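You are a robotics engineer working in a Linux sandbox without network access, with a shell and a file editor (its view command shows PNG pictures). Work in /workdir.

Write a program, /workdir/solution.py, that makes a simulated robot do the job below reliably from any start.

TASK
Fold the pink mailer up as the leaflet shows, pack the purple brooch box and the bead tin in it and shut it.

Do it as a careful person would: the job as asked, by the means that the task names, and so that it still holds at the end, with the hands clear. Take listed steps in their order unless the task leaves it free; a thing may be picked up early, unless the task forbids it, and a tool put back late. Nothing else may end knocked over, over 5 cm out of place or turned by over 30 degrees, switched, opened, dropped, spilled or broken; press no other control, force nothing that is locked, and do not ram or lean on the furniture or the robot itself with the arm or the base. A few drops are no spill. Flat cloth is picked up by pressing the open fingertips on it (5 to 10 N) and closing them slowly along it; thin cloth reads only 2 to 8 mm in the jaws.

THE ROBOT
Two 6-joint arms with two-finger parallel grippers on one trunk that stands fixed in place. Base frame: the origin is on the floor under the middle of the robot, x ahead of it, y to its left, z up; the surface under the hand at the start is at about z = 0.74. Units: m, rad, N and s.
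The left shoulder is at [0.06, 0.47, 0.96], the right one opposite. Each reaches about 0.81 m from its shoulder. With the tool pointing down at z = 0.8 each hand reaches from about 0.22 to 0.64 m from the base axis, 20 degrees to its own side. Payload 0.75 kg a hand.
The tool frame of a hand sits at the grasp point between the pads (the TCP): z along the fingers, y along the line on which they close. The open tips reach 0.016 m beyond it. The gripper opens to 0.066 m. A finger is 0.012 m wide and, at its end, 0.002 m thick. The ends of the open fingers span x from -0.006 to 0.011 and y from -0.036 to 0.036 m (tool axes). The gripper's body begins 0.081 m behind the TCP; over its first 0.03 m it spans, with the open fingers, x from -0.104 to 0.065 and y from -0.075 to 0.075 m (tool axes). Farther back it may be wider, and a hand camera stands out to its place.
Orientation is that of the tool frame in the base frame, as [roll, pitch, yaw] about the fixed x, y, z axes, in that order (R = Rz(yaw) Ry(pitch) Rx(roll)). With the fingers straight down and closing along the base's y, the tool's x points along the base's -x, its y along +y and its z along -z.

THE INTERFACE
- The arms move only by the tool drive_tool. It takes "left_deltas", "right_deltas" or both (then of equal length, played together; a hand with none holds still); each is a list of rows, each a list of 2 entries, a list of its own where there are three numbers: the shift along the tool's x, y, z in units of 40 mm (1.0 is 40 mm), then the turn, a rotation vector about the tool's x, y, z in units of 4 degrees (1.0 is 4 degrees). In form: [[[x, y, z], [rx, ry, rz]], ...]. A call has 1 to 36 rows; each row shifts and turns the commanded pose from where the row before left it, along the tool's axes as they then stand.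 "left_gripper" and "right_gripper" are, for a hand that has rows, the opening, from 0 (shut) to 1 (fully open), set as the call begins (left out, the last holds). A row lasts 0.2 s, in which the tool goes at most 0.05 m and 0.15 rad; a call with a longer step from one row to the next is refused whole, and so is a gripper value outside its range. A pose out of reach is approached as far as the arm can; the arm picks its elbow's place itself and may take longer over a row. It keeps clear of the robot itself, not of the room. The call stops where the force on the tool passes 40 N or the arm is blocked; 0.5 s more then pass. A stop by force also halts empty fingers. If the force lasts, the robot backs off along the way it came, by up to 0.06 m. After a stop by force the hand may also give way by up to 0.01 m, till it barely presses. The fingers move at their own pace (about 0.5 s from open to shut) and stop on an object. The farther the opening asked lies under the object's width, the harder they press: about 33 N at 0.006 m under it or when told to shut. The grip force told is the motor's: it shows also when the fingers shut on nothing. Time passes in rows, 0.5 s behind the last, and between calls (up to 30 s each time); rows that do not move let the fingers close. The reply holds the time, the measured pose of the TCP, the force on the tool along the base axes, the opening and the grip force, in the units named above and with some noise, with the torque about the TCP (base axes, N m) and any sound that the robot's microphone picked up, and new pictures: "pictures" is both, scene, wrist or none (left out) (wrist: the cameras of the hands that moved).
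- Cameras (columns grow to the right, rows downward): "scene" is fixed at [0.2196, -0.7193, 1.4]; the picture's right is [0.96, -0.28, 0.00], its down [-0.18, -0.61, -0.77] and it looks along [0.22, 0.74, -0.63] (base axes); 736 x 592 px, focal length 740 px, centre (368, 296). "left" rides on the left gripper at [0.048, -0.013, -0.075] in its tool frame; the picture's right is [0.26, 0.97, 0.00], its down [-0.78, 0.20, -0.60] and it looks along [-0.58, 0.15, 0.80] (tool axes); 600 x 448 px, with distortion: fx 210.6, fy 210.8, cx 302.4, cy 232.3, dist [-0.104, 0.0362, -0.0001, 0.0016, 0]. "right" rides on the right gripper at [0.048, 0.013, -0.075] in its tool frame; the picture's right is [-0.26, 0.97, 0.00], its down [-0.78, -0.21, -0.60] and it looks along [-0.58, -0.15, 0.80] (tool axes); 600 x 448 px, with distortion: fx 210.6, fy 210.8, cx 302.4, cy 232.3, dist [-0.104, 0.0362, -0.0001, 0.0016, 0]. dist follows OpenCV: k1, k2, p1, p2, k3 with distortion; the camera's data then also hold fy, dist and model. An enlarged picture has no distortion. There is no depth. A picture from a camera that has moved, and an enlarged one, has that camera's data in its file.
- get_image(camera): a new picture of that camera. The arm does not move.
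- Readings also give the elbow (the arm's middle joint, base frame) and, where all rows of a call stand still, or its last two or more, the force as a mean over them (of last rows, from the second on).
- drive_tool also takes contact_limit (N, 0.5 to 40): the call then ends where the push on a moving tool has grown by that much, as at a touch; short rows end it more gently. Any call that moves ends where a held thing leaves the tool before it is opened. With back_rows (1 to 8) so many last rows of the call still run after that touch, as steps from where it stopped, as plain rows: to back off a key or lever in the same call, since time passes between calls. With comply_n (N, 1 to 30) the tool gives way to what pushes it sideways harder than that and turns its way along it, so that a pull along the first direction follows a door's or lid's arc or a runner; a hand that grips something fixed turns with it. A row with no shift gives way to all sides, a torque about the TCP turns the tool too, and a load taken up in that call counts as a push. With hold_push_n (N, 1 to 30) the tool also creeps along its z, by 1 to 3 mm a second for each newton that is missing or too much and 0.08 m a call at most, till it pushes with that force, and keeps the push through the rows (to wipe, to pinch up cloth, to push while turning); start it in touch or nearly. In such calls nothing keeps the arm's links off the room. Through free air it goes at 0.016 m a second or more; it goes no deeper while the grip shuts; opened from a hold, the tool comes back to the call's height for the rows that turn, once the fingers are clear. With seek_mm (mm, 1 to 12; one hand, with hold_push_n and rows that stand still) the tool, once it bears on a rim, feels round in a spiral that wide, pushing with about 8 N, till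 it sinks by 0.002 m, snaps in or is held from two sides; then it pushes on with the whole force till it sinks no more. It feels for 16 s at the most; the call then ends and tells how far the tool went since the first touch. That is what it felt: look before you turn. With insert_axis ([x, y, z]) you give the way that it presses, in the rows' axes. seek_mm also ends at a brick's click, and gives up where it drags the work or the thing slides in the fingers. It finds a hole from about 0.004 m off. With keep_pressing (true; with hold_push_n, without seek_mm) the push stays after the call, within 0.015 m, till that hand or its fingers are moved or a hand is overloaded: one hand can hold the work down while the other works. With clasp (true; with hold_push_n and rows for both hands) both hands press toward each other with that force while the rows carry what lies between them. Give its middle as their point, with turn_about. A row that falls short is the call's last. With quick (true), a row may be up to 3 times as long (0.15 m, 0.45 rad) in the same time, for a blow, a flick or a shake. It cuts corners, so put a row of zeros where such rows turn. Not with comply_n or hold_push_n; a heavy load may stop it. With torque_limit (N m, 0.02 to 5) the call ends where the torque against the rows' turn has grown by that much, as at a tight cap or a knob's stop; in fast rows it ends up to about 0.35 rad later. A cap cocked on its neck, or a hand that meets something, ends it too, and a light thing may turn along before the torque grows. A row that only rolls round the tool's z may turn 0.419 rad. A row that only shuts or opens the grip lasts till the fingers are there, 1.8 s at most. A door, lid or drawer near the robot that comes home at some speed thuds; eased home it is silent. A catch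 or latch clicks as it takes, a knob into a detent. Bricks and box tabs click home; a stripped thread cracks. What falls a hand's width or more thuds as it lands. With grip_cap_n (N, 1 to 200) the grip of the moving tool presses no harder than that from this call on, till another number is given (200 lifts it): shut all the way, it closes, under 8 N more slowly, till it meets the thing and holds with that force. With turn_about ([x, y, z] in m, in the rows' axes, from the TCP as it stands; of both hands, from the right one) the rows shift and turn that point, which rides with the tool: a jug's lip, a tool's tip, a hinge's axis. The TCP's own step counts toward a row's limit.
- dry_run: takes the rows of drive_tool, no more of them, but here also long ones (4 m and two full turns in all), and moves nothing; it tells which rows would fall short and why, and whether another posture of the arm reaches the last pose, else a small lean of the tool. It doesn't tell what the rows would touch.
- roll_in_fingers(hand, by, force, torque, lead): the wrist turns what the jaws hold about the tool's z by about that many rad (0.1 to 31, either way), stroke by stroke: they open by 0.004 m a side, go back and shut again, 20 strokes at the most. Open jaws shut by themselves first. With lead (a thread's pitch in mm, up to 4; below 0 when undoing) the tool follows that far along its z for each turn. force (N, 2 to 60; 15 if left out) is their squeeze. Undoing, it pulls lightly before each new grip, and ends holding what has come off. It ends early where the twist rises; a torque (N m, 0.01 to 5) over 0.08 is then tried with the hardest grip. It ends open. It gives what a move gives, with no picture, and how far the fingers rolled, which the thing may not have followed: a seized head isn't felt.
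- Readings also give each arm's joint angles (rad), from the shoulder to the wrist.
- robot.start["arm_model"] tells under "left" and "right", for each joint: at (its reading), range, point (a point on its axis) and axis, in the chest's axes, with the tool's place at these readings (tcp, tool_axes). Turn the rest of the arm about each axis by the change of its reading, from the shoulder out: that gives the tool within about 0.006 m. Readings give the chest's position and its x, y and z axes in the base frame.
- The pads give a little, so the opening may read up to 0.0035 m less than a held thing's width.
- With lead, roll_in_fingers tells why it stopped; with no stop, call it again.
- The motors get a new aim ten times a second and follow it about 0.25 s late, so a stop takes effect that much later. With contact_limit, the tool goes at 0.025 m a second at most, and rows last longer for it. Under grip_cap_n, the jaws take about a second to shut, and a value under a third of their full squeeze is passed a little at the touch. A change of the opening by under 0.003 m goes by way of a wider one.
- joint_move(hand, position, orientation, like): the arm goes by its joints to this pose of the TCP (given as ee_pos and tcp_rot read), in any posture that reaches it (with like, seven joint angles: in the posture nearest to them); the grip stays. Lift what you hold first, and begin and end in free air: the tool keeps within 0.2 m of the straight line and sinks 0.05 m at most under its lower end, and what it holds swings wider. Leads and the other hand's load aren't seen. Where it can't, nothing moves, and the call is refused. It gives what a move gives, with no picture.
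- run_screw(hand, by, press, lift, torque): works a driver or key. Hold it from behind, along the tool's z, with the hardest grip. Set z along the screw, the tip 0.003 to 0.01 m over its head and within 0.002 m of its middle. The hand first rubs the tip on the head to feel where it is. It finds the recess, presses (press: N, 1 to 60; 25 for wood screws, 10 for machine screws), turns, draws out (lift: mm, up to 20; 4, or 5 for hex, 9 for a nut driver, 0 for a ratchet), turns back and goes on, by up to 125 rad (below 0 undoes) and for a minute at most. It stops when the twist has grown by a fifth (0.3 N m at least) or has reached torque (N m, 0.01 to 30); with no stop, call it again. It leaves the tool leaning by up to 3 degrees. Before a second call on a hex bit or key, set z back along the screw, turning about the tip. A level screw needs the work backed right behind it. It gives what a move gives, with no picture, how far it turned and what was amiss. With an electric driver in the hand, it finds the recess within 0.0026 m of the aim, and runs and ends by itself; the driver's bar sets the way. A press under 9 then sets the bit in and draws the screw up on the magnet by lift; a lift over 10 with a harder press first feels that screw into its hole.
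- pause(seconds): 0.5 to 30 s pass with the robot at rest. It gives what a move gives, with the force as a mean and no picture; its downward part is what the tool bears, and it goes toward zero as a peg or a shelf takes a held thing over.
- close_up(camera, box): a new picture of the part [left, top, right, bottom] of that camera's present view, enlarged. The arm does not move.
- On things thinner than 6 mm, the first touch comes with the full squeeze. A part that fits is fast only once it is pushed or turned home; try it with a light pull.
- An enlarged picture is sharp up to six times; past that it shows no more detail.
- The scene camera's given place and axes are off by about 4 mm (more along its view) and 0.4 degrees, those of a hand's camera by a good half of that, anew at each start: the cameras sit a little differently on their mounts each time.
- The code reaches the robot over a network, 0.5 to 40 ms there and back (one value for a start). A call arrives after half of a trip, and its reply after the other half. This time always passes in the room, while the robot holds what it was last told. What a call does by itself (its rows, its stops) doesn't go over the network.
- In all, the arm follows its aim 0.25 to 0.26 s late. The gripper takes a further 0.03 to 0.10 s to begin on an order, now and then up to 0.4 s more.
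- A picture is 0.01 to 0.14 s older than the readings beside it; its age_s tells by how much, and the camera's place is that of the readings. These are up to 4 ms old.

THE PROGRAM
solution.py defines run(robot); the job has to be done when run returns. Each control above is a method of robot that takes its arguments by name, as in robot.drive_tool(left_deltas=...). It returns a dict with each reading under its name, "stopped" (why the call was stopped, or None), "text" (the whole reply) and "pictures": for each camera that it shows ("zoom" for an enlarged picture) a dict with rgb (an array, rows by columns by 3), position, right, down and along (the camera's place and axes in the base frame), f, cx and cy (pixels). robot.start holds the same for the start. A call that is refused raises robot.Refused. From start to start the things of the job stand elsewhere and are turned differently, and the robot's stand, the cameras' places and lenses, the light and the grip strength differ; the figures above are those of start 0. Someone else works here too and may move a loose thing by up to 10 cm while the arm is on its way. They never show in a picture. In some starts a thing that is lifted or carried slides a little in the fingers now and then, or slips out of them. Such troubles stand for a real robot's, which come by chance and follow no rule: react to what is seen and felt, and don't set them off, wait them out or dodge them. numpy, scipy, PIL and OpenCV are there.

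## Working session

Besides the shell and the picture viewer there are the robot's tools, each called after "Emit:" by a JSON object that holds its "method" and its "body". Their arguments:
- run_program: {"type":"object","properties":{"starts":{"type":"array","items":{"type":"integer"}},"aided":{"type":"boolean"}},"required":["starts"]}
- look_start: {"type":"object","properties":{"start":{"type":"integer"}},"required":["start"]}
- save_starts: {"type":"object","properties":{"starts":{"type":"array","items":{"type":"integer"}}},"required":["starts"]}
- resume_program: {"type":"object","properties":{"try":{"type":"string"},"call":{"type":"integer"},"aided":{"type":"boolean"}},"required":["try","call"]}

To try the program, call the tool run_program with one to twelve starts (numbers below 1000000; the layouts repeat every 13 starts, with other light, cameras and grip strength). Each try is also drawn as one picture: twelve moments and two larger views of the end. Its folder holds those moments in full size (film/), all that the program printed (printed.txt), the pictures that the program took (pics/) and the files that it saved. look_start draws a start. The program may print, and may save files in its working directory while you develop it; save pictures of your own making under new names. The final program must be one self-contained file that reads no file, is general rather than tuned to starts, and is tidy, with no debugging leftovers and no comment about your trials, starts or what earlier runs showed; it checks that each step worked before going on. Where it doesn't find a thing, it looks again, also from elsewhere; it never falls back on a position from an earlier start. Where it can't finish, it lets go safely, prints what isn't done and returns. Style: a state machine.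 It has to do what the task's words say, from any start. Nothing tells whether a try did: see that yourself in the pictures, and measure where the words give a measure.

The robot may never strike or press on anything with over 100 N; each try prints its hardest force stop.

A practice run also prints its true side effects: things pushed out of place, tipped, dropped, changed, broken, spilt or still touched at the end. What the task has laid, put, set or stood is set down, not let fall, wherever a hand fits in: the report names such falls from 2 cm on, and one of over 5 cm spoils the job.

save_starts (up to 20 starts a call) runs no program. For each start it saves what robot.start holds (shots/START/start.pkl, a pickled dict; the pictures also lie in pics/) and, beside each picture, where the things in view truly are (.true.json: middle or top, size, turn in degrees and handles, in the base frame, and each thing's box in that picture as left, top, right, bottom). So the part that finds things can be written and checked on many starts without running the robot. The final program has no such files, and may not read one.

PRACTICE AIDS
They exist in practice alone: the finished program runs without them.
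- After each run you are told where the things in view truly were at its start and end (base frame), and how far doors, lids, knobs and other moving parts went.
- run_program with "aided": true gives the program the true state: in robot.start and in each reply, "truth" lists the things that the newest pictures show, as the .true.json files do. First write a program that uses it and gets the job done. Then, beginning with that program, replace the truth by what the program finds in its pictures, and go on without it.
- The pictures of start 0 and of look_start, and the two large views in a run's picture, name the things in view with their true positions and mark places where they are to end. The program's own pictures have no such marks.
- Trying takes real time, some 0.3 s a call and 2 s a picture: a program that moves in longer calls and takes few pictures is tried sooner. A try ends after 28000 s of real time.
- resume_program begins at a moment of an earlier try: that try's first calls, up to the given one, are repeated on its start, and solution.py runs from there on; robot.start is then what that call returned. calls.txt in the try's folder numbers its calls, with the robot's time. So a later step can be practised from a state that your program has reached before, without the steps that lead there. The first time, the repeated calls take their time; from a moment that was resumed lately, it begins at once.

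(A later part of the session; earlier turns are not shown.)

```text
Trying to bring the mailer into reach: the left hand cannot reach its place.
Trying to bring the mailer into reach: the left hand cannot reach its place.
Trying to bring the mailer into reach: the left hand cannot reach its place.
Trying to roll the side walls over the ears: the left hand cannot reach its place.
Trying to bring the mailer into reach: the left hand cannot reach its place.
Trying to bring the mailer into reach: the left hand cannot reach its place.
Trying to bring the mailer into reach: the left hand cannot reach its place.

start 15: the program ran to its end; ended at 456 s after 281 calls; force stops 0; side effects: none; picture: runs/078_start15/film.png
truly, at the start (base frame, m): pink mailer middle [0.326, -0.003, 0.741], turned -96.0 degrees; purple brooch box middle [0.48, 0.297, 0.749], turned 43.0 degrees; pink mailer inside top [0.33, -0.004, 0.743], turned -96.0 degrees; bead tin middle [0.533, -0.305, 0.748], turned 106.0 degrees; pink mailer left outer wall middle [0.339, 0.125, 0.741], turned to 0.0 degrees (shut 90.0, open 0.0); pink mailer left wall top middle [0.342, 0.159, 0.741], turned to 0.0 degrees (shut 90.0, open 0.0); pink mailer right inner wall middle [0.306, -0.198, 0.741], turned to 0.0 degrees (shut 90.0, open 0.0); pink mailer right wall top middle [0.309, -0.165, 0.741], turned to 0.0 degrees (shut 90.0, open 0.0); pink mailer right back ear middle [0.403, -0.134, 0.741], turned to 0.0 degrees (shut 90.0, open 0.0); pink mailer left inner wall middle [0.346, 0.192, 0.741], turned to 0.0 degrees (shut 90.0, open 0.0); pink mailer left front ear middle [0.248, 0.128, 0.741], turned to -0.0 degrees (shut 90.0, open 0.0); pink mailer right outer wall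 middle [0.312, -0.132, 0.741], turned to 0.0 degrees (shut 90.0, open 0.0); pink mailer left back ear middle [0.428, 0.109, 0.741], turned to 0.0 degrees (shut 90.0, open 0.0); pink mailer front wall middle [0.234, 0.006, 0.741], turned to 0.0 degrees (shut 90.0, open 0.0); pink mailer right lid wing middle [0.497, -0.131, 0.741], turned to 0.0 degrees (shut 90.0, open 0.0); pink mailer back wall middle [0.417, -0.013, 0.741], turned to -0.0 degrees (shut 90.0, open 0.0)
truly, at the end (base frame, m): pink mailer middle [0.303, -0.001, 0.742], turned -92.0 degrees; purple brooch box middle [0.396, 0.396, 0.749], turned 1.0 degrees; pink mailer inside top [0.307, -0.001, 0.743], turned -92.0 degrees; bead tin middle [0.402, -0.397, 0.748], turned 179.0 degrees; pink mailer left front ear middle [0.216, 0.125, 0.742], turned to 0.0 degrees (shut 90.0, open 0.0); pink mailer right front ear middle [0.208, -0.12, 0.742], turned to 0.1 degrees (shut 90.0, open 0.0); pink mailer right outer wall middle [0.298, -0.13, 0.742], turned to 0.0 degrees (shut 90.0, open 0.0); pink mailer right wall top middle [0.297, -0.163, 0.742], turned to -0.0 degrees (shut 90.0, open 0.0); pink mailer left outer wall middle [0.307, 0.128, 0.742], turned to 0.0 degrees (shut 90.0, open 0.0); pink mailer left wall top middle [0.309, 0.162, 0.742], turned to -0.1 degrees (shut 90.0, open 0.0); pink mailer right inner wall middle [0.296, -0.197, 0.742], turned to 0.0 degrees (shut 90.0, open 0.0); pink mailer left inner wall middle [0.31, 0.195, 0.742], turned to 0.1 degrees (shut 90.0, open 0.0); pink mailer front wall middle [0.211, 0.003, 0.742], turned to 0.0 degrees (shut 90.0, open 0.0); pink mailer right back ear middle [0.389, -0.126, 0.742], turned to 0.2 degrees (shut 90.0, open 0.0);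 pink mailer left back ear middle [0.398, 0.118, 0.742], turned to 0.0 degrees (shut 90.0, open 0.0); pink mailer back wall middle [0.395, -0.004, 0.742], turned to -0.0 degrees (shut 90.0, open 0.0)
truly, parts that move: pink mailer left outer wall turns from 90 (shut) to 0 (open) degrees: 0 at the start, 0 to 0.1 on the way, 0 at the end; pink mailer left wall top turns from 90 (shut) to 0 (open) degrees: 0 at the start, -0.1 to 0 on the way, -0.1 at the end; pink mailer right inner wall turns from 90 (shut) to 0 (open) degrees: 0 at the start, 0 to 0.1 on the way, 0 at the end; pink mailer right wall top turns from 90 (shut) to 0 (open) degrees: 0 at the start, -0.1 to 0 on the way, -0 at the end; pink mailer right back ear turns from 90 (shut) to 0 (open) degrees: 0 at the start, 0 to 0.2 on the way, 0.2 at the end; pink mailer left inner wall turns from 90 (shut) to 0 (open) degrees: 0 at the start, 0 to 0.1 on the way, 0.1 at the end; pink mailer left front ear turns from 90 (shut) to 0 (open) degrees: -0 at the start, -0 to -0 on the way, 0 at the end; pink mailer right outer wall turns from 90 (shut) to 0 (open) degrees: 0 at the start, 0 to 0 on the way, 0 at the end
Trying to move the things clear of the blank: the bead tin is not square between the jaws.
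Trying to raise the back wall: the wing is not between the jaws.
Trying to raise the back wall: the wing is not between the jaws.
Trying to raise the back wall: the wing is not between the jaws.
Trying to raise the back wall: the wing is not between the jaws.

start 16: the program ran to its end; ended at 703 s after 451 calls; force stops 0; side effects: none; picture: runs/078_start16/film.png
truly, at the start (base frame, m): pink mailer middle [0.298, 0.054, 0.741], turned -85.0 degrees; purple brooch box middle [0.242, 0.352, 0.749], turned -39.0 degrees; pink mailer inside top [0.302, 0.055, 0.743], turned -85.0 degrees; bead tin middle [0.284, -0.28, 0.748], turned 73.0 degrees; pink mailer left back ear middle [0.378, 0.184, 0.741], turned to 0.0 degrees (shut 90.0, open 0.0); pink mailer left outer wall middle [0.287, 0.183, 0.741], turned to 0.0 degrees (shut 90.0, open 0.0); pink mailer left wall top middle [0.284, 0.216, 0.741], turned to 0.0 degrees (shut 90.0, open 0.0); pink mailer left inner wall middle [0.281, 0.25, 0.741], turned to 0.0 degrees (shut 90.0, open 0.0); pink mailer left lid wing middle [0.471, 0.18, 0.741], turned to 0.0 degrees (shut 90.0, open 0.0); pink mailer back wall middle [0.39, 0.063, 0.741], turned to -0.0 degrees (shut 90.0, open 0.0); pink mailer lid middle [0.48, 0.071, 0.741], turned to -0.0 degrees (shut 90.0, open 0.0); pink mailer left front ear middle [0.197, 0.168, 0.741], turned to -0.0 degrees (shut 90.0, open 0.0); pink mailer right outer wall middle [0.31, -0.074, 0.741], turned to 0.0 degrees (shut 90.0, open 0.0); pink mailer front wall middle [0.207, 0.046, 0.741], turned to 0.0 degrees (shut 90.0, open 0.0); pink mailer right wall top middle [0.313, -0.108, 0.741], turned to 0.0 degrees (shut 90.0, open 0.0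); pink mailer right front ear middle [0.219, -0.076, 0.741], turned to -0.0 degrees (shut 90.0, open 0.0)
truly, at the end (base frame, m): pink mailer middle [0.419, 0.003, 0.741], turned -91.0 degrees; purple brooch box middle [0.388, 0.399, 0.749], turned 1.0 degrees; pink mailer inside top [0.423, 0.003, 0.743], turned -91.0 degrees; bead tin middle [0.396, -0.391, 0.748], turned 0.0 degrees; pink mailer right lid wing middle [0.494, -0.108, 0.862], turned to -0.9 degrees (shut 90.0, open 0.0); pink mailer right front ear middle [0.325, -0.117, 0.742], turned to 0.2 degrees (shut 90.0, open 0.0); pink mailer left lid wing middle [0.5, 0.111, 0.862], turned to -0.1 degrees (shut 90.0, open 0.0); pink mailer left front ear middle [0.331, 0.128, 0.742], turned to 1.0 degrees (shut 90.0, open 0.0); pink mailer right outer wall middle [0.415, -0.126, 0.742], turned to 0.1 degrees (shut 90.0, open 0.0); pink mailer right wall top middle [0.414, -0.159, 0.742], turned to -0.1 degrees (shut 90.0, open 0.0); pink mailer tuck flap middle [0.509, 0.001, 0.947], turned to 0.2 degrees (shut 90.0, open 0.0); pink mailer left outer wall middle [0.422, 0.132, 0.742], turned to 0.1 degrees (shut 90.0, open 0.0); pink mailer left wall top middle [0.423, 0.166, 0.742], turned to -0.1 degrees (shut 90.0, open 0.0); pink mailer right inner wall middle [0.414, -0.193, 0.742], turned to 0.0 degrees (shut 90.0, open 0.0); pink mailer left inner wall middle [0.423, 0.199, 0.742], turned to 0.1 degrees (shut 90.0, open 0.0); pink mailer lid middle [0.497, 0.001, 0.861], turned to -0.4 degrees (shut 90.0, open 0.0)
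truly, parts that move: pink mailer left back ear turns from 90 (shut) to 0 (open) degrees: 0 at the start, -36 to 0.1 on the way, -15.7 at the end; pink mailer left outer wall turns from 90 (shut) to 0 (open) degrees: 0 at the start, 0 to 3.4 on the way, 0.1 at the end; pink mailer left wall top turns from 90 (shut) to 0 (open) degrees: 0 at the start, -0.2 to 0.5 on the way, -0.1 at the end; pink mailer left inner wall turns from 90 (shut) to 0 (open) degrees: 0 at the start, 0 to 0.2 on the way, 0.1 at the end; pink mailer left lid wing turns from 90 (shut) to 0 (open) degrees: 0 at the start, -11.2 to 34.9 on the way, -0.1 at the end; pink mailer back wall turns from 90 (shut) to 0 (open) degrees: -0 at the start, -0.1 to 150.4 on the way, 82.3 at the end; pink mailer lid turns from 90 (shut) to 0 (open) degrees: -0 at the start, -9.7 to 7.6 on the way, -0.4 at the end; pink mailer left front ear turns from 90 (shut) to 0 (open) degrees: -0 at the start, -0 to 1.3 on the way, 1 at the end
Trying to raise the back wall: a pose is out of reach.
Trying to raise the back wall: a pose is out of reach.

start 18: the program ran to its end; ended at 1209 s after 711 calls; force stops 0; side effects: none; picture: runs/078_start18/film.png
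truly, at the start (base frame, m): pink mailer middle [0.307, 0.044, 0.741], turned -128.0 degrees; purple brooch box middle [0.345, 0.316, 0.749], turned -139.0 degrees; pink mailer inside top [0.31, 0.042, 0.743], turned -128.0 degrees; bead tin middle [0.498, -0.255, 0.748], turned 172.0 degrees; pink mailer left wall top middle [0.406, 0.173, 0.741], turned to 0.0 degrees (shut 90.0, open 0.0); pink mailer left outer wall middle [0.386, 0.146, 0.741], turned to 0.0 degrees (shut 90.0, open 0.0); pink mailer left inner wall middle [0.427, 0.2, 0.741], turned to 0.0 degrees (shut 90.0, open 0.0); pink mailer left front ear middle [0.31, 0.197, 0.741], turned to -0.0 degrees (shut 90.0, open 0.0); pink mailer right back ear middle [0.304, -0.108, 0.741], turned to 0.0 degrees (shut 90.0, open 0.0); pink mailer left back ear middle [0.454, 0.086, 0.741], turned to 0.0 degrees (shut 90.0, open 0.0); pink mailer right lid wing middle [0.385, -0.155, 0.741], turned to 0.0 degrees (shut 90.0, open 0.0); pink mailer back wall middle [0.38, -0.012, 0.741], turned to -0.0 degrees (shut 90.0, open 0.0); pink mailer lid middle [0.451, -0.067, 0.741], turned to -0.0 degrees (shut 90.0, open 0.0); pink mailer front wall middle [0.234, 0.1, 0.741], turned to 0.0 degrees (shut 90.0, open 0.0); pink mailer right outer wall middle [0.228, -0.058, 0.741], turned to 0.0 degrees (shut 90.0, open 0.0); pink mailer right wall top middle [0.208, -0.085, 0.741], turned to 0.0 degrees (shut 90.0, open 0.0)
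truly, at the end (base frame, m): pink mailer middle [0.38, 0.005, 0.741], turned -89.0 degrees; pink mailer left wall top middle [0.379, 0.101, 0.803], turned to 78.3 degrees (shut 90.0, open 0.0); pink mailer right wall top middle [0.382, -0.09, 0.803], turned to 75.0 degrees (shut 90.0, open 0.0); pink mailer left front ear middle [0.342, 0.1, 0.773], turned to 89.5 degrees (shut 90.0, open 0.0); pink mailer right front ear middle [0.344, -0.09, 0.773], turned to 89.5 degrees (shut 90.0, open 0.0); pink mailer left lid wing middle [0.379, 0.092, 0.778], turned to 90.9 degrees (shut 90.0, open 0.0); pink mailer right lid wing middle [0.382, -0.081, 0.778], turned to 91.5 degrees (shut 90.0, open 0.0); pink mailer left outer wall middle [0.379, 0.104, 0.772], turned to 89.7 degrees (shut 90.0, open 0.0); pink mailer left inner wall middle [0.379, 0.097, 0.774], turned to 100.9 degrees (shut 90.0, open 0.0); pink mailer right inner wall middle [0.382, -0.086, 0.774], turned to 104.1 degrees (shut 90.0, open 0.0); pink mailer right outer wall middle [0.382, -0.093, 0.772], turned to 89.7 degrees (shut 90.0, open 0.0); pink mailer front wall middle [0.316, 0.005, 0.772], turned to 83.9 degrees (shut 90.0, open 0.0); pink mailer lid middle [0.381, 0.005, 0.8], turned to 90.9 degrees (shut 90.0, open 0.0); pink mailer tuck flap middle [0.321, 0.005, 0.771], turned to 88.5 degrees (shut 90.0, open 0.0); pink mailer back wall middle [0.441, 0.006, 0.772], turned to 91.3 degrees (shut 90.0, open 0.0)
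truly, parts that move: pink mailer left wall top turns from 90 (shut) to 0 (open) degrees: 0 at the start, -0.8 to 79.6 on the way, 78.3 at the end; pink mailer left outer wall turns from 90 (shut) to 0 (open) degrees: 0 at the start, 0 to 92.9 on the way, 89.7 at the end; pink mailer left inner wall turns from 90 (shut) to 0 (open) degrees: 0 at the start, -0.7 to 120.3 on the way, 100.9 at the end; pink mailer left front ear turns from 90 (shut) to 0 (open) degrees: -0 at the start, -31.2 to 136.5 on the way, 89.5 at the end; pink mailer right back ear turns from 90 (shut) to 0 (open) degrees: 0 at the start, -27.8 to 145.7 on the way, 89.6 at the end; pink mailer left back ear turns from 90 (shut) to 0 (open) degrees: 0 at the start, -27.8 to 142.7 on the way, 89.6 at the end; pink mailer right lid wing turns from 90 (shut) to 0 (open) degrees: 0 at the start, -0.9 to 159 on the way, 91.5 at the end; pink mailer back wall turns from 90 (shut) to 0 (open) degrees: -0 at the start, -0 to 147.7 on the way, 91.3 at the end

start 20: the program ran to its end; ended at 784 s after 454 calls; force stops 1, the hardest at 40 N; side effects: none; picture: runs/078_start20/film.png
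truly, at the start (base frame, m): pink mailer middle [0.296, 0.024, 0.741], turned -61.0 degrees; purple brooch box middle [0.365, 0.389, 0.749], turned 16.0 degrees; pink mailer inside top [0.299, 0.026, 0.743], turned -61.0 degrees; bead tin middle [0.531, -0.259, 0.748], turned 104.0 degrees; pink mailer right outer wall middle [0.359, -0.089, 0.741], turned to 0.0 degrees (shut 90.0, open 0.0); pink mailer right wall top middle [0.375, -0.118, 0.741], turned to 0.0 degrees (shut 90.0, open 0.0); pink mailer right front ear middle [0.276, -0.127, 0.741], turned to -0.0 degrees (shut 90.0, open 0.0); pink mailer right inner wall middle [0.391, -0.147, 0.741], turned to 0.0 degrees (shut 90.0, open 0.0); pink mailer right back ear middle [0.435, -0.039, 0.741], turned to 0.0 degrees (shut 90.0, open 0.0); pink mailer front wall middle [0.216, -0.021, 0.741], turned to 0.0 degrees (shut 90.0, open 0.0); pink mailer back wall middle [0.376, 0.069, 0.741], turned to -0.0 degrees (shut 90.0, open 0.0); pink mailer right lid wing middle [0.51, 0.017, 0.741], turned to 0.0 degrees (shut 90.0, open 0.0); pink mailer lid middle [0.455, 0.113, 0.741], turned to -0.0 degrees (shut 90.0, open 0.0); pink mailer left back ear middle [0.316, 0.175, 0.741], turned to 0.0 degrees (shut 90.0, open 0.0); pink mailer left outer wall middle [0.233, 0.137, 0.741], turned to 0.0 degrees (shut 90.0, open 0.0); pink mailer left wall top middle [0.217, 0.166, 0.741], turned to 0.0 degrees (shut 90.0, open 0.0)
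truly, at the end (base frame, m): pink mailer middle [0.421, -0.01, 0.741], turned -90.0 degrees; purple brooch box middle [0.365, 0.389, 0.749], turned 16.0 degrees; pink mailer inside top [0.425, -0.01, 0.743], turned -90.0 degrees; bead tin middle [0.401, -0.398, 0.748], turned 179.0 degrees; pink mailer right front ear middle [0.382, -0.111, 0.775], turned to 78.3 degrees (shut 90.0, open 0.0); pink mailer left front ear middle [0.381, 0.089, 0.775], turned to 79.9 degrees (shut 90.0, open 0.0); pink mailer right lid wing middle [0.502, -0.119, 0.862], turned to -0.3 degrees (shut 90.0, open 0.0); pink mailer left lid wing middle [0.5, 0.1, 0.862], turned to 0.5 degrees (shut 90.0, open 0.0); pink mailer front wall middle [0.354, -0.01, 0.771], turned to 80.8 degrees (shut 90.0, open 0.0); pink mailer right back ear middle [0.46, -0.109, 0.775], turned to 80.9 degrees (shut 90.0, open 0.0); pink mailer left back ear middle [0.46, 0.09, 0.775], turned to 80.4 degrees (shut 90.0, open 0.0); pink mailer right outer wall middle [0.421, -0.139, 0.742], turned to 0.0 degrees (shut 90.0, open 0.0); pink mailer right wall top middle [0.421, -0.173, 0.742], turned to -0.1 degrees (shut 90.0, open 0.0); pink mailer left outer wall middle [0.42, 0.119, 0.742], turned to 0.0 degrees (shut 90.0, open 0.0); pink mailer left wall top middle [0.42, 0.153, 0.742], turned to -0.1 degrees (shut 90.0, open 0.0); pink mailer tuck flap middle [0.514, -0.01, 0.947], turned to 0.1 degrees (shut 90.0, open 0.0)
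truly, parts that move: pink mailer right outer wall turns from 90 (shut) to 0 (open) degrees: 0 at the start, 0 to 0.8 on the way, 0 at the end; pink mailer right wall top turns from 90 (shut) to 0 (open) degrees: 0 at the start, -0.1 to 0 on the way, -0.1 at the end; pink mailer right front ear turns from 90 (shut) to 0 (open) degrees: -0 at the start, -28.3 to 136.8 on the way, 78.3 at the end; pink mailer right inner wall turns from 90 (shut) to 0 (open) degrees: 0 at the start, 0 to 0.1 on the way, 0.1 at the end; pink mailer right back ear turns from 90 (shut) to 0 (open) degrees: 0 at the start, -38.4 to 141.3 on the way, 80.9 at the end; pink mailer front wall turns from 90 (shut) to 0 (open) degrees: 0 at the start, 0 to 147.1 on the way, 80.8 at the end; pink mailer back wall turns from 90 (shut) to 0 (open) degrees: -0 at the start, -0.1 to 150.8 on the way, 81.2 at the end; pink mailer right lid wing turns from 90 (shut) to 0 (open) degrees: 0 at the start, -0.5 to 1.1 on the way, -0.3 at the end
Trying to raise the side flaps: stopped in row 6 (left hand): the force on the tool passed its limit at 40 N (the readings are from after the stop); the commanded pose is now the measured one.

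start 22: the program ran to its end; ended at 1111 s after 673 calls; force stops 0; side effects: none; picture: runs/078_start22/film.png
truly, at the start (base frame, m): pink mailer middle [0.282, 0.103, 0.741], turned -107.0 degrees; purple brooch box middle [0.467, 0.385, 0.749], turned 41.0 degrees; pink mailer inside top [0.286, 0.101, 0.743], turned -107.0 degrees; bead tin middle [0.43, -0.248, 0.748], turned -142.0 degrees; pink mailer left inner wall middle [0.341, 0.29, 0.741], turned to 0.0 degrees (shut 90.0, open 0.0); pink mailer left wall top middle [0.331, 0.258, 0.741], turned to 0.0 degrees (shut 90.0, open 0.0); pink mailer left back ear middle [0.405, 0.192, 0.741], turned to 0.0 degrees (shut 90.0, open 0.0); pink mailer left outer wall middle [0.32, 0.226, 0.741], turned to 0.0 degrees (shut 90.0, open 0.0); pink mailer left lid wing middle [0.49, 0.152, 0.741], turned to 0.0 degrees (shut 90.0, open 0.0); pink mailer left front ear middle [0.232, 0.246, 0.741], turned to -0.0 degrees (shut 90.0, open 0.0); pink mailer back wall middle [0.37, 0.075, 0.741], turned to -0.0 degrees (shut 90.0, open 0.0); pink mailer right outer wall middle [0.243, -0.021, 0.741], turned to 0.0 degrees (shut 90.0, open 0.0); pink mailer right back ear middle [0.332, -0.041, 0.741], turned to 0.0 degrees (shut 90.0, open 0.0); pink mailer lid middle [0.456, 0.048, 0.741], turned to -0.0 degrees (shut 90.0, open 0.0); pink mailer right wall top middle [0.233, -0.053, 0.741], turned to 0.0 degrees (shut 90.0, open 0.0); pink mailer right inner wall middle [0.223, -0.085, 0.741], turned to 0.0 degrees (shut 90.0, open 0.0)
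truly, at the end (base frame, m): pink mailer middle [0.381, 0.004, 0.741], turned -91.0 degrees; pink mailer left wall top middle [0.383, 0.1, 0.803], turned to 77.9 degrees (shut 90.0, open 0.0); pink mailer right wall top middle [0.379, -0.091, 0.803], turned to 78.3 degrees (shut 90.0, open 0.0); pink mailer left front ear middle [0.346, 0.1, 0.773], turned to 89.5 degrees (shut 90.0, open 0.0); pink mailer right front ear middle [0.341, -0.09, 0.773], turned to 89.5 degrees (shut 90.0, open 0.0); pink mailer left lid wing middle [0.383, 0.091, 0.778], turned to 90.1 degrees (shut 90.0, open 0.0); pink mailer left outer wall middle [0.383, 0.103, 0.772], turned to 89.7 degrees (shut 90.0, open 0.0); pink mailer left inner wall middle [0.383, 0.096, 0.774], turned to 101.3 degrees (shut 90.0, open 0.0); pink mailer right lid wing middle [0.379, -0.082, 0.778], turned to 92.0 degrees (shut 90.0, open 0.0); pink mailer right outer wall middle [0.379, -0.094, 0.772], turned to 89.7 degrees (shut 90.0, open 0.0); pink mailer right inner wall middle [0.379, -0.087, 0.774], turned to 100.9 degrees (shut 90.0, open 0.0); pink mailer front wall middle [0.316, 0.006, 0.772], turned to 84.0 degrees (shut 90.0, open 0.0); pink mailer lid middle [0.381, 0.004, 0.8], turned to 90.9 degrees (shut 90.0, open 0.0); pink mailer tuck flap middle [0.322, 0.006, 0.771], turned to 88.5 degrees (shut 90.0, open 0.0); pink mailer back wall middle [0.442, 0.003, 0.772], turned to 91.3 degrees (shut 90.0, open 0.0)
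truly, parts that move: pink mailer left inner wall turns from 90 (shut) to 0 (open) degrees: 0 at the start, -0.4 to 117.2 on the way, 101.3 at the end; pink mailer left wall top turns from 90 (shut) to 0 (open) degrees: 0 at the start, -0.4 to 79.4 on the way, 77.9 at the end; pink mailer left back ear turns from 90 (shut) to 0 (open) degrees: 0 at the start, -36.2 to 140.2 on the way, 89.6 at the end; pink mailer left outer wall turns from 90 (shut) to 0 (open) degrees: 0 at the start, 0 to 93 on the way, 89.7 at the end; pink mailer left lid wing turns from 90 (shut) to 0 (open) degrees: 0 at the start, -12.6 to 157.1 on the way, 90.1 at the end; pink mailer left front ear turns from 90 (shut) to 0 (open) degrees: -0 at the start, -28.5 to 139.4 on the way, 89.5 at the end; pink mailer back wall turns from 90 (shut) to 0 (open) degrees: -0 at the start, -0 to 150.3 on the way, 91.3 at the end; pink mailer right outer wall turns from 90 (shut) to 0 (open) degrees: 0 at the start, -0.2 to 91 on the way, 89.7 at the end

start 23: the program ran to its end; ended at 719 s after 427 calls; force stops 0; side effects: none; picture: runs/078_start23/film.png
truly, at the start (base frame, m): pink mailer middle [0.345, 0.169, 0.741], turned -97.0 degrees; purple brooch box middle [0.458, 0.47, 0.749], turned 156.0 degrees; pink mailer inside top [0.349, 0.168, 0.743], turned -97.0 degrees; bead tin middle [0.489, -0.223, 0.748], turned 153.0 degrees; pink mailer right inner wall middle [0.322, -0.026, 0.741], turned to 0.0 degrees (shut 90.0, open 0.0); pink mailer right wall top middle [0.326, 0.007, 0.741], turned to 0.0 degrees (shut 90.0, open 0.0); pink mailer right outer wall middle [0.33, 0.04, 0.741], turned to 0.0 degrees (shut 90.0, open 0.0); pink mailer right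 back ear middle [0.421, 0.037, 0.741], turned to 0.0 degrees (shut 90.0, open 0.0); pink mailer right front ear middle [0.241, 0.058, 0.741], turned to -0.0 degrees (shut 90.0, open 0.0); pink mailer left outer wall middle [0.36, 0.297, 0.741], turned to 0.0 degrees (shut 90.0, open 0.0); pink mailer left wall top middle [0.364, 0.33, 0.741], turned to 0.0 degrees (shut 90.0, open 0.0); pink mailer right lid wing middle [0.515, 0.039, 0.741], turned to 0.0 degrees (shut 90.0, open 0.0); pink mailer left inner wall middle [0.368, 0.363, 0.741], turned to 0.0 degrees (shut 90.0, open 0.0); pink mailer left back ear middle [0.449, 0.28, 0.741], turned to 0.0 degrees (shut 90.0, open 0.0); pink mailer left front ear middle [0.269, 0.301, 0.741], turned to -0.0 degrees (shut 90.0, open 0.0); pink mailer back wall middle [0.437, 0.158, 0.741], turned to -0.0 degrees (shut 90.0, open 0.0)
truly, at the end (base frame, m): pink mailer middle [0.415, -0.012, 0.741], turned -90.0 degrees; purple brooch box middle [0.458, 0.47, 0.749], turned 156.0 degrees; pink mailer inside top [0.419, -0.012, 0.743], turned -90.0 degrees; bead tin middle [0.399, -0.394, 0.748], turned 0.0 degrees; pink mailer right front ear middle [0.377, -0.112, 0.773], turned to 79.2 degrees (shut 90.0, open 0.0); pink mailer left front ear middle [0.379, 0.088, 0.773], turned to 80.0 degrees (shut 90.0, open 0.0); pink mailer right lid wing middle [0.495, -0.122, 0.862], turned to -0.6 degrees (shut 90.0, open 0.0); pink mailer left lid wing middle [0.497, 0.097, 0.862], turned to -1.6 degrees (shut 90.0, open 0.0); pink mailer front wall middle [0.351, -0.012, 0.772], turned to 85.8 degrees (shut 90.0, open 0.0); pink mailer right back ear middle [0.454, -0.111, 0.775], turned to 82.0 degrees (shut 90.0,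 open 0.0); pink mailer left back ear middle [0.455, 0.086, 0.775], turned to 83.7 degrees (shut 90.0, open 0.0); pink mailer right outer wall middle [0.414, -0.141, 0.742], turned to 0.0 degrees (shut 90.0, open 0.0); pink mailer left wall top middle [0.416, 0.151, 0.742], turned to -0.4 degrees (shut 90.0, open 0.0); pink mailer left outer wall middle [0.416, 0.117, 0.742], turned to 0.3 degrees (shut 90.0, open 0.0); pink mailer right wall top middle [0.414, -0.175, 0.742], turned to -0.1 degrees (shut 90.0, open 0.0); pink mailer tuck flap middle [0.51, -0.013, 0.946], turned to -0.7 degrees (shut 90.0, open 0.0)
truly, parts that move: pink mailer right inner wall turns from 90 (shut) to 0 (open) degrees: 0 at the start, 0 to 0.1 on the way, 0.1 at the end; pink mailer right wall top turns from 90 (shut) to 0 (open) degrees: 0 at the start, -0.1 to 0 on the way, -0.1 at the end; pink mailer right outer wall turns from 90 (shut) to 0 (open) degrees: 0 at the start, 0 to 0.9 on the way, 0 at the end; pink mailer right back ear turns from 90 (shut) to 0 (open) degrees: 0 at the start, -42.2 to 143.3 on the way, 82 at the end; pink mailer right front ear turns from 90 (shut) to 0 (open) degrees: -0 at the start, -58 to 138.3 on the way, 79.2 at the end; pink mailer left outer wall turns from 90 (shut) to 0 (open) degrees: 0 at the start, -0.1 to 2.9 on the way, 0.3 at the end; pink mailer left wall top turns from 90 (shut) to 0 (open) degrees: 0 at the start, -0.7 to 5.1 on the way, -0.4 at the end; pink mailer right lid wing turns from 90 (shut) to 0 (open) degrees: 0 at the start, -0.8 to 0.5 on the way, -0.6 at the end

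start 25: the program ran to its end; ended at 768 s after 452 calls; force stops 0; side effects: none; picture: runs/078_start25/film.png
truly, at the start (base frame, m): pink mailer middle [0.317, 0.098, 0.741], turned -75.0 degrees; purple brooch box middle [0.361, 0.31, 0.749], turned 14.0 degrees; pink mailer inside top [0.321, 0.099, 0.743], turned -75.0 degrees; bead tin middle [0.46, -0.244, 0.748], turned -111.0 degrees; pink mailer left back ear middle [0.373, 0.24, 0.741], turned to 0.0 degrees (shut 90.0, open 0.0); pink mailer right outer wall middle [0.351, -0.027, 0.741], turned to 0.0 degrees (shut 90.0, open 0.0); pink mailer right wall top middle [0.36, -0.059, 0.741], turned to 0.0 degrees (shut 90.0, open 0.0); pink mailer left lid wing middle [0.466, 0.252, 0.741], turned to 0.0 degrees (shut 90.0, open 0.0); pink mailer left wall top middle [0.275, 0.255, 0.741], turned to 0.0 degrees (shut 90.0, open 0.0); pink mailer left inner wall middle [0.266, 0.287, 0.741], turned to 0.0 degrees (shut 90.0, open 0.0); pink mailer left outer wall middle [0.284, 0.222, 0.741], turned to 0.0 degrees (shut 90.0, open 0.0); pink mailer right inner wall middle [0.369, -0.092, 0.741], turned to 0.0 degrees (shut 90.0, open 0.0); pink mailer right front ear middle [0.262, -0.044, 0.741], turned to -0.0 degrees (shut 90.0, open 0.0); pink mailer right back ear middle [0.437, 0.003, 0.741], turned to 0.0 degrees (shut 90.0, open 0.0); pink mailer back wall middle [0.406, 0.122, 0.741], turned to -0.0 degrees (shut 90.0, open 0.0); pink mailer front wall middle [0.229, 0.074, 0.741], turned to 0.0 degrees (shut 90.0, open 0.0)
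truly, at the end (base frame, m): pink mailer middle [0.413, 0.0, 0.741], turned -91.0 degrees; purple brooch box middle [0.4, 0.397, 0.749], turned 0.0 degrees; pink mailer inside top [0.417, 0.0, 0.743], turned -91.0 degrees; bead tin middle [0.392, -0.396, 0.748], turned -1.0 degrees; pink mailer right front ear middle [0.372, -0.099, 0.775], turned to 80.7 degrees (shut 90.0, open 0.0); pink mailer left front ear middle [0.375, 0.097, 0.775], turned to 85.4 degrees (shut 90.0, open 0.0); pink mailer right lid wing middle [0.5, -0.111, 0.861], turned to -0.1 degrees (shut 90.0, open 0.0); pink mailer left lid wing middle [0.502, 0.108, 0.861], turned to 1.7 degrees (shut 90.0, open 0.0); pink mailer front wall middle [0.347, 0.001, 0.771], turned to 80.3 degrees (shut 90.0, open 0.0); pink mailer right back ear middle [0.453, -0.1, 0.776], turned to 81.2 degrees (shut 90.0, open 0.0); pink mailer left back ear middle [0.456, 0.099, 0.776], turned to 80.5 degrees (shut 90.0, open 0.0); pink mailer right outer wall middle [0.411, -0.129, 0.742], turned to 0.0 degrees (shut 90.0, open 0.0); pink mailer right wall top middle [0.411, -0.163, 0.742], turned to -0.0 degrees (shut 90.0, open 0.0); pink mailer left outer wall middle [0.415, 0.129, 0.742], turned to 0.0 degrees (shut 90.0, open 0.0); pink mailer left wall top middle [0.416, 0.163, 0.742], turned to -0.1 degrees (shut 90.0, open 0.0); pink mailer right inner wall middle [0.41, -0.196, 0.741], turned to 0.0 degrees (shut 90.0, open 0.0)
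truly, parts that move: pink mailer left back ear turns from 90 (shut) to 0 (open) degrees: 0 at the start, -28.3 to 141 on the way, 80.5 at the end; pink mailer right outer wall turns from 90 (shut) to 0 (open) degrees: 0 at the start, 0 to 0.8 on the way, 0 at the end; pink mailer right wall top turns from 90 (shut) to 0 (open) degrees: 0 at the start, -0.2 to 0.1 on the way, -0 at the end; pink mailer left lid wing turns from 90 (shut) to 0 (open) degrees: 0 at the start, -12.6 to 35.1 on the way, 1.7 at the end; pink mailer left wall top turns from 90 (shut) to 0 (open) degrees: 0 at the start, -0.2 to 3.1 on the way, -0.1 at the end; pink mailer left inner wall turns from 90 (shut) to 0 (open) degrees: 0 at the start, -0.1 to 2.8 on the way, 0 at the end; pink mailer left outer wall turns from 90 (shut) to 0 (open) degrees: 0 at the start, 0 to 5.1 on the way, 0 at the end; pink mailer right inner wall turns from 90 (shut) to 0 (open) degrees: 0 at the start, -0.3 to 0.1 on the way, 0 at the end
```

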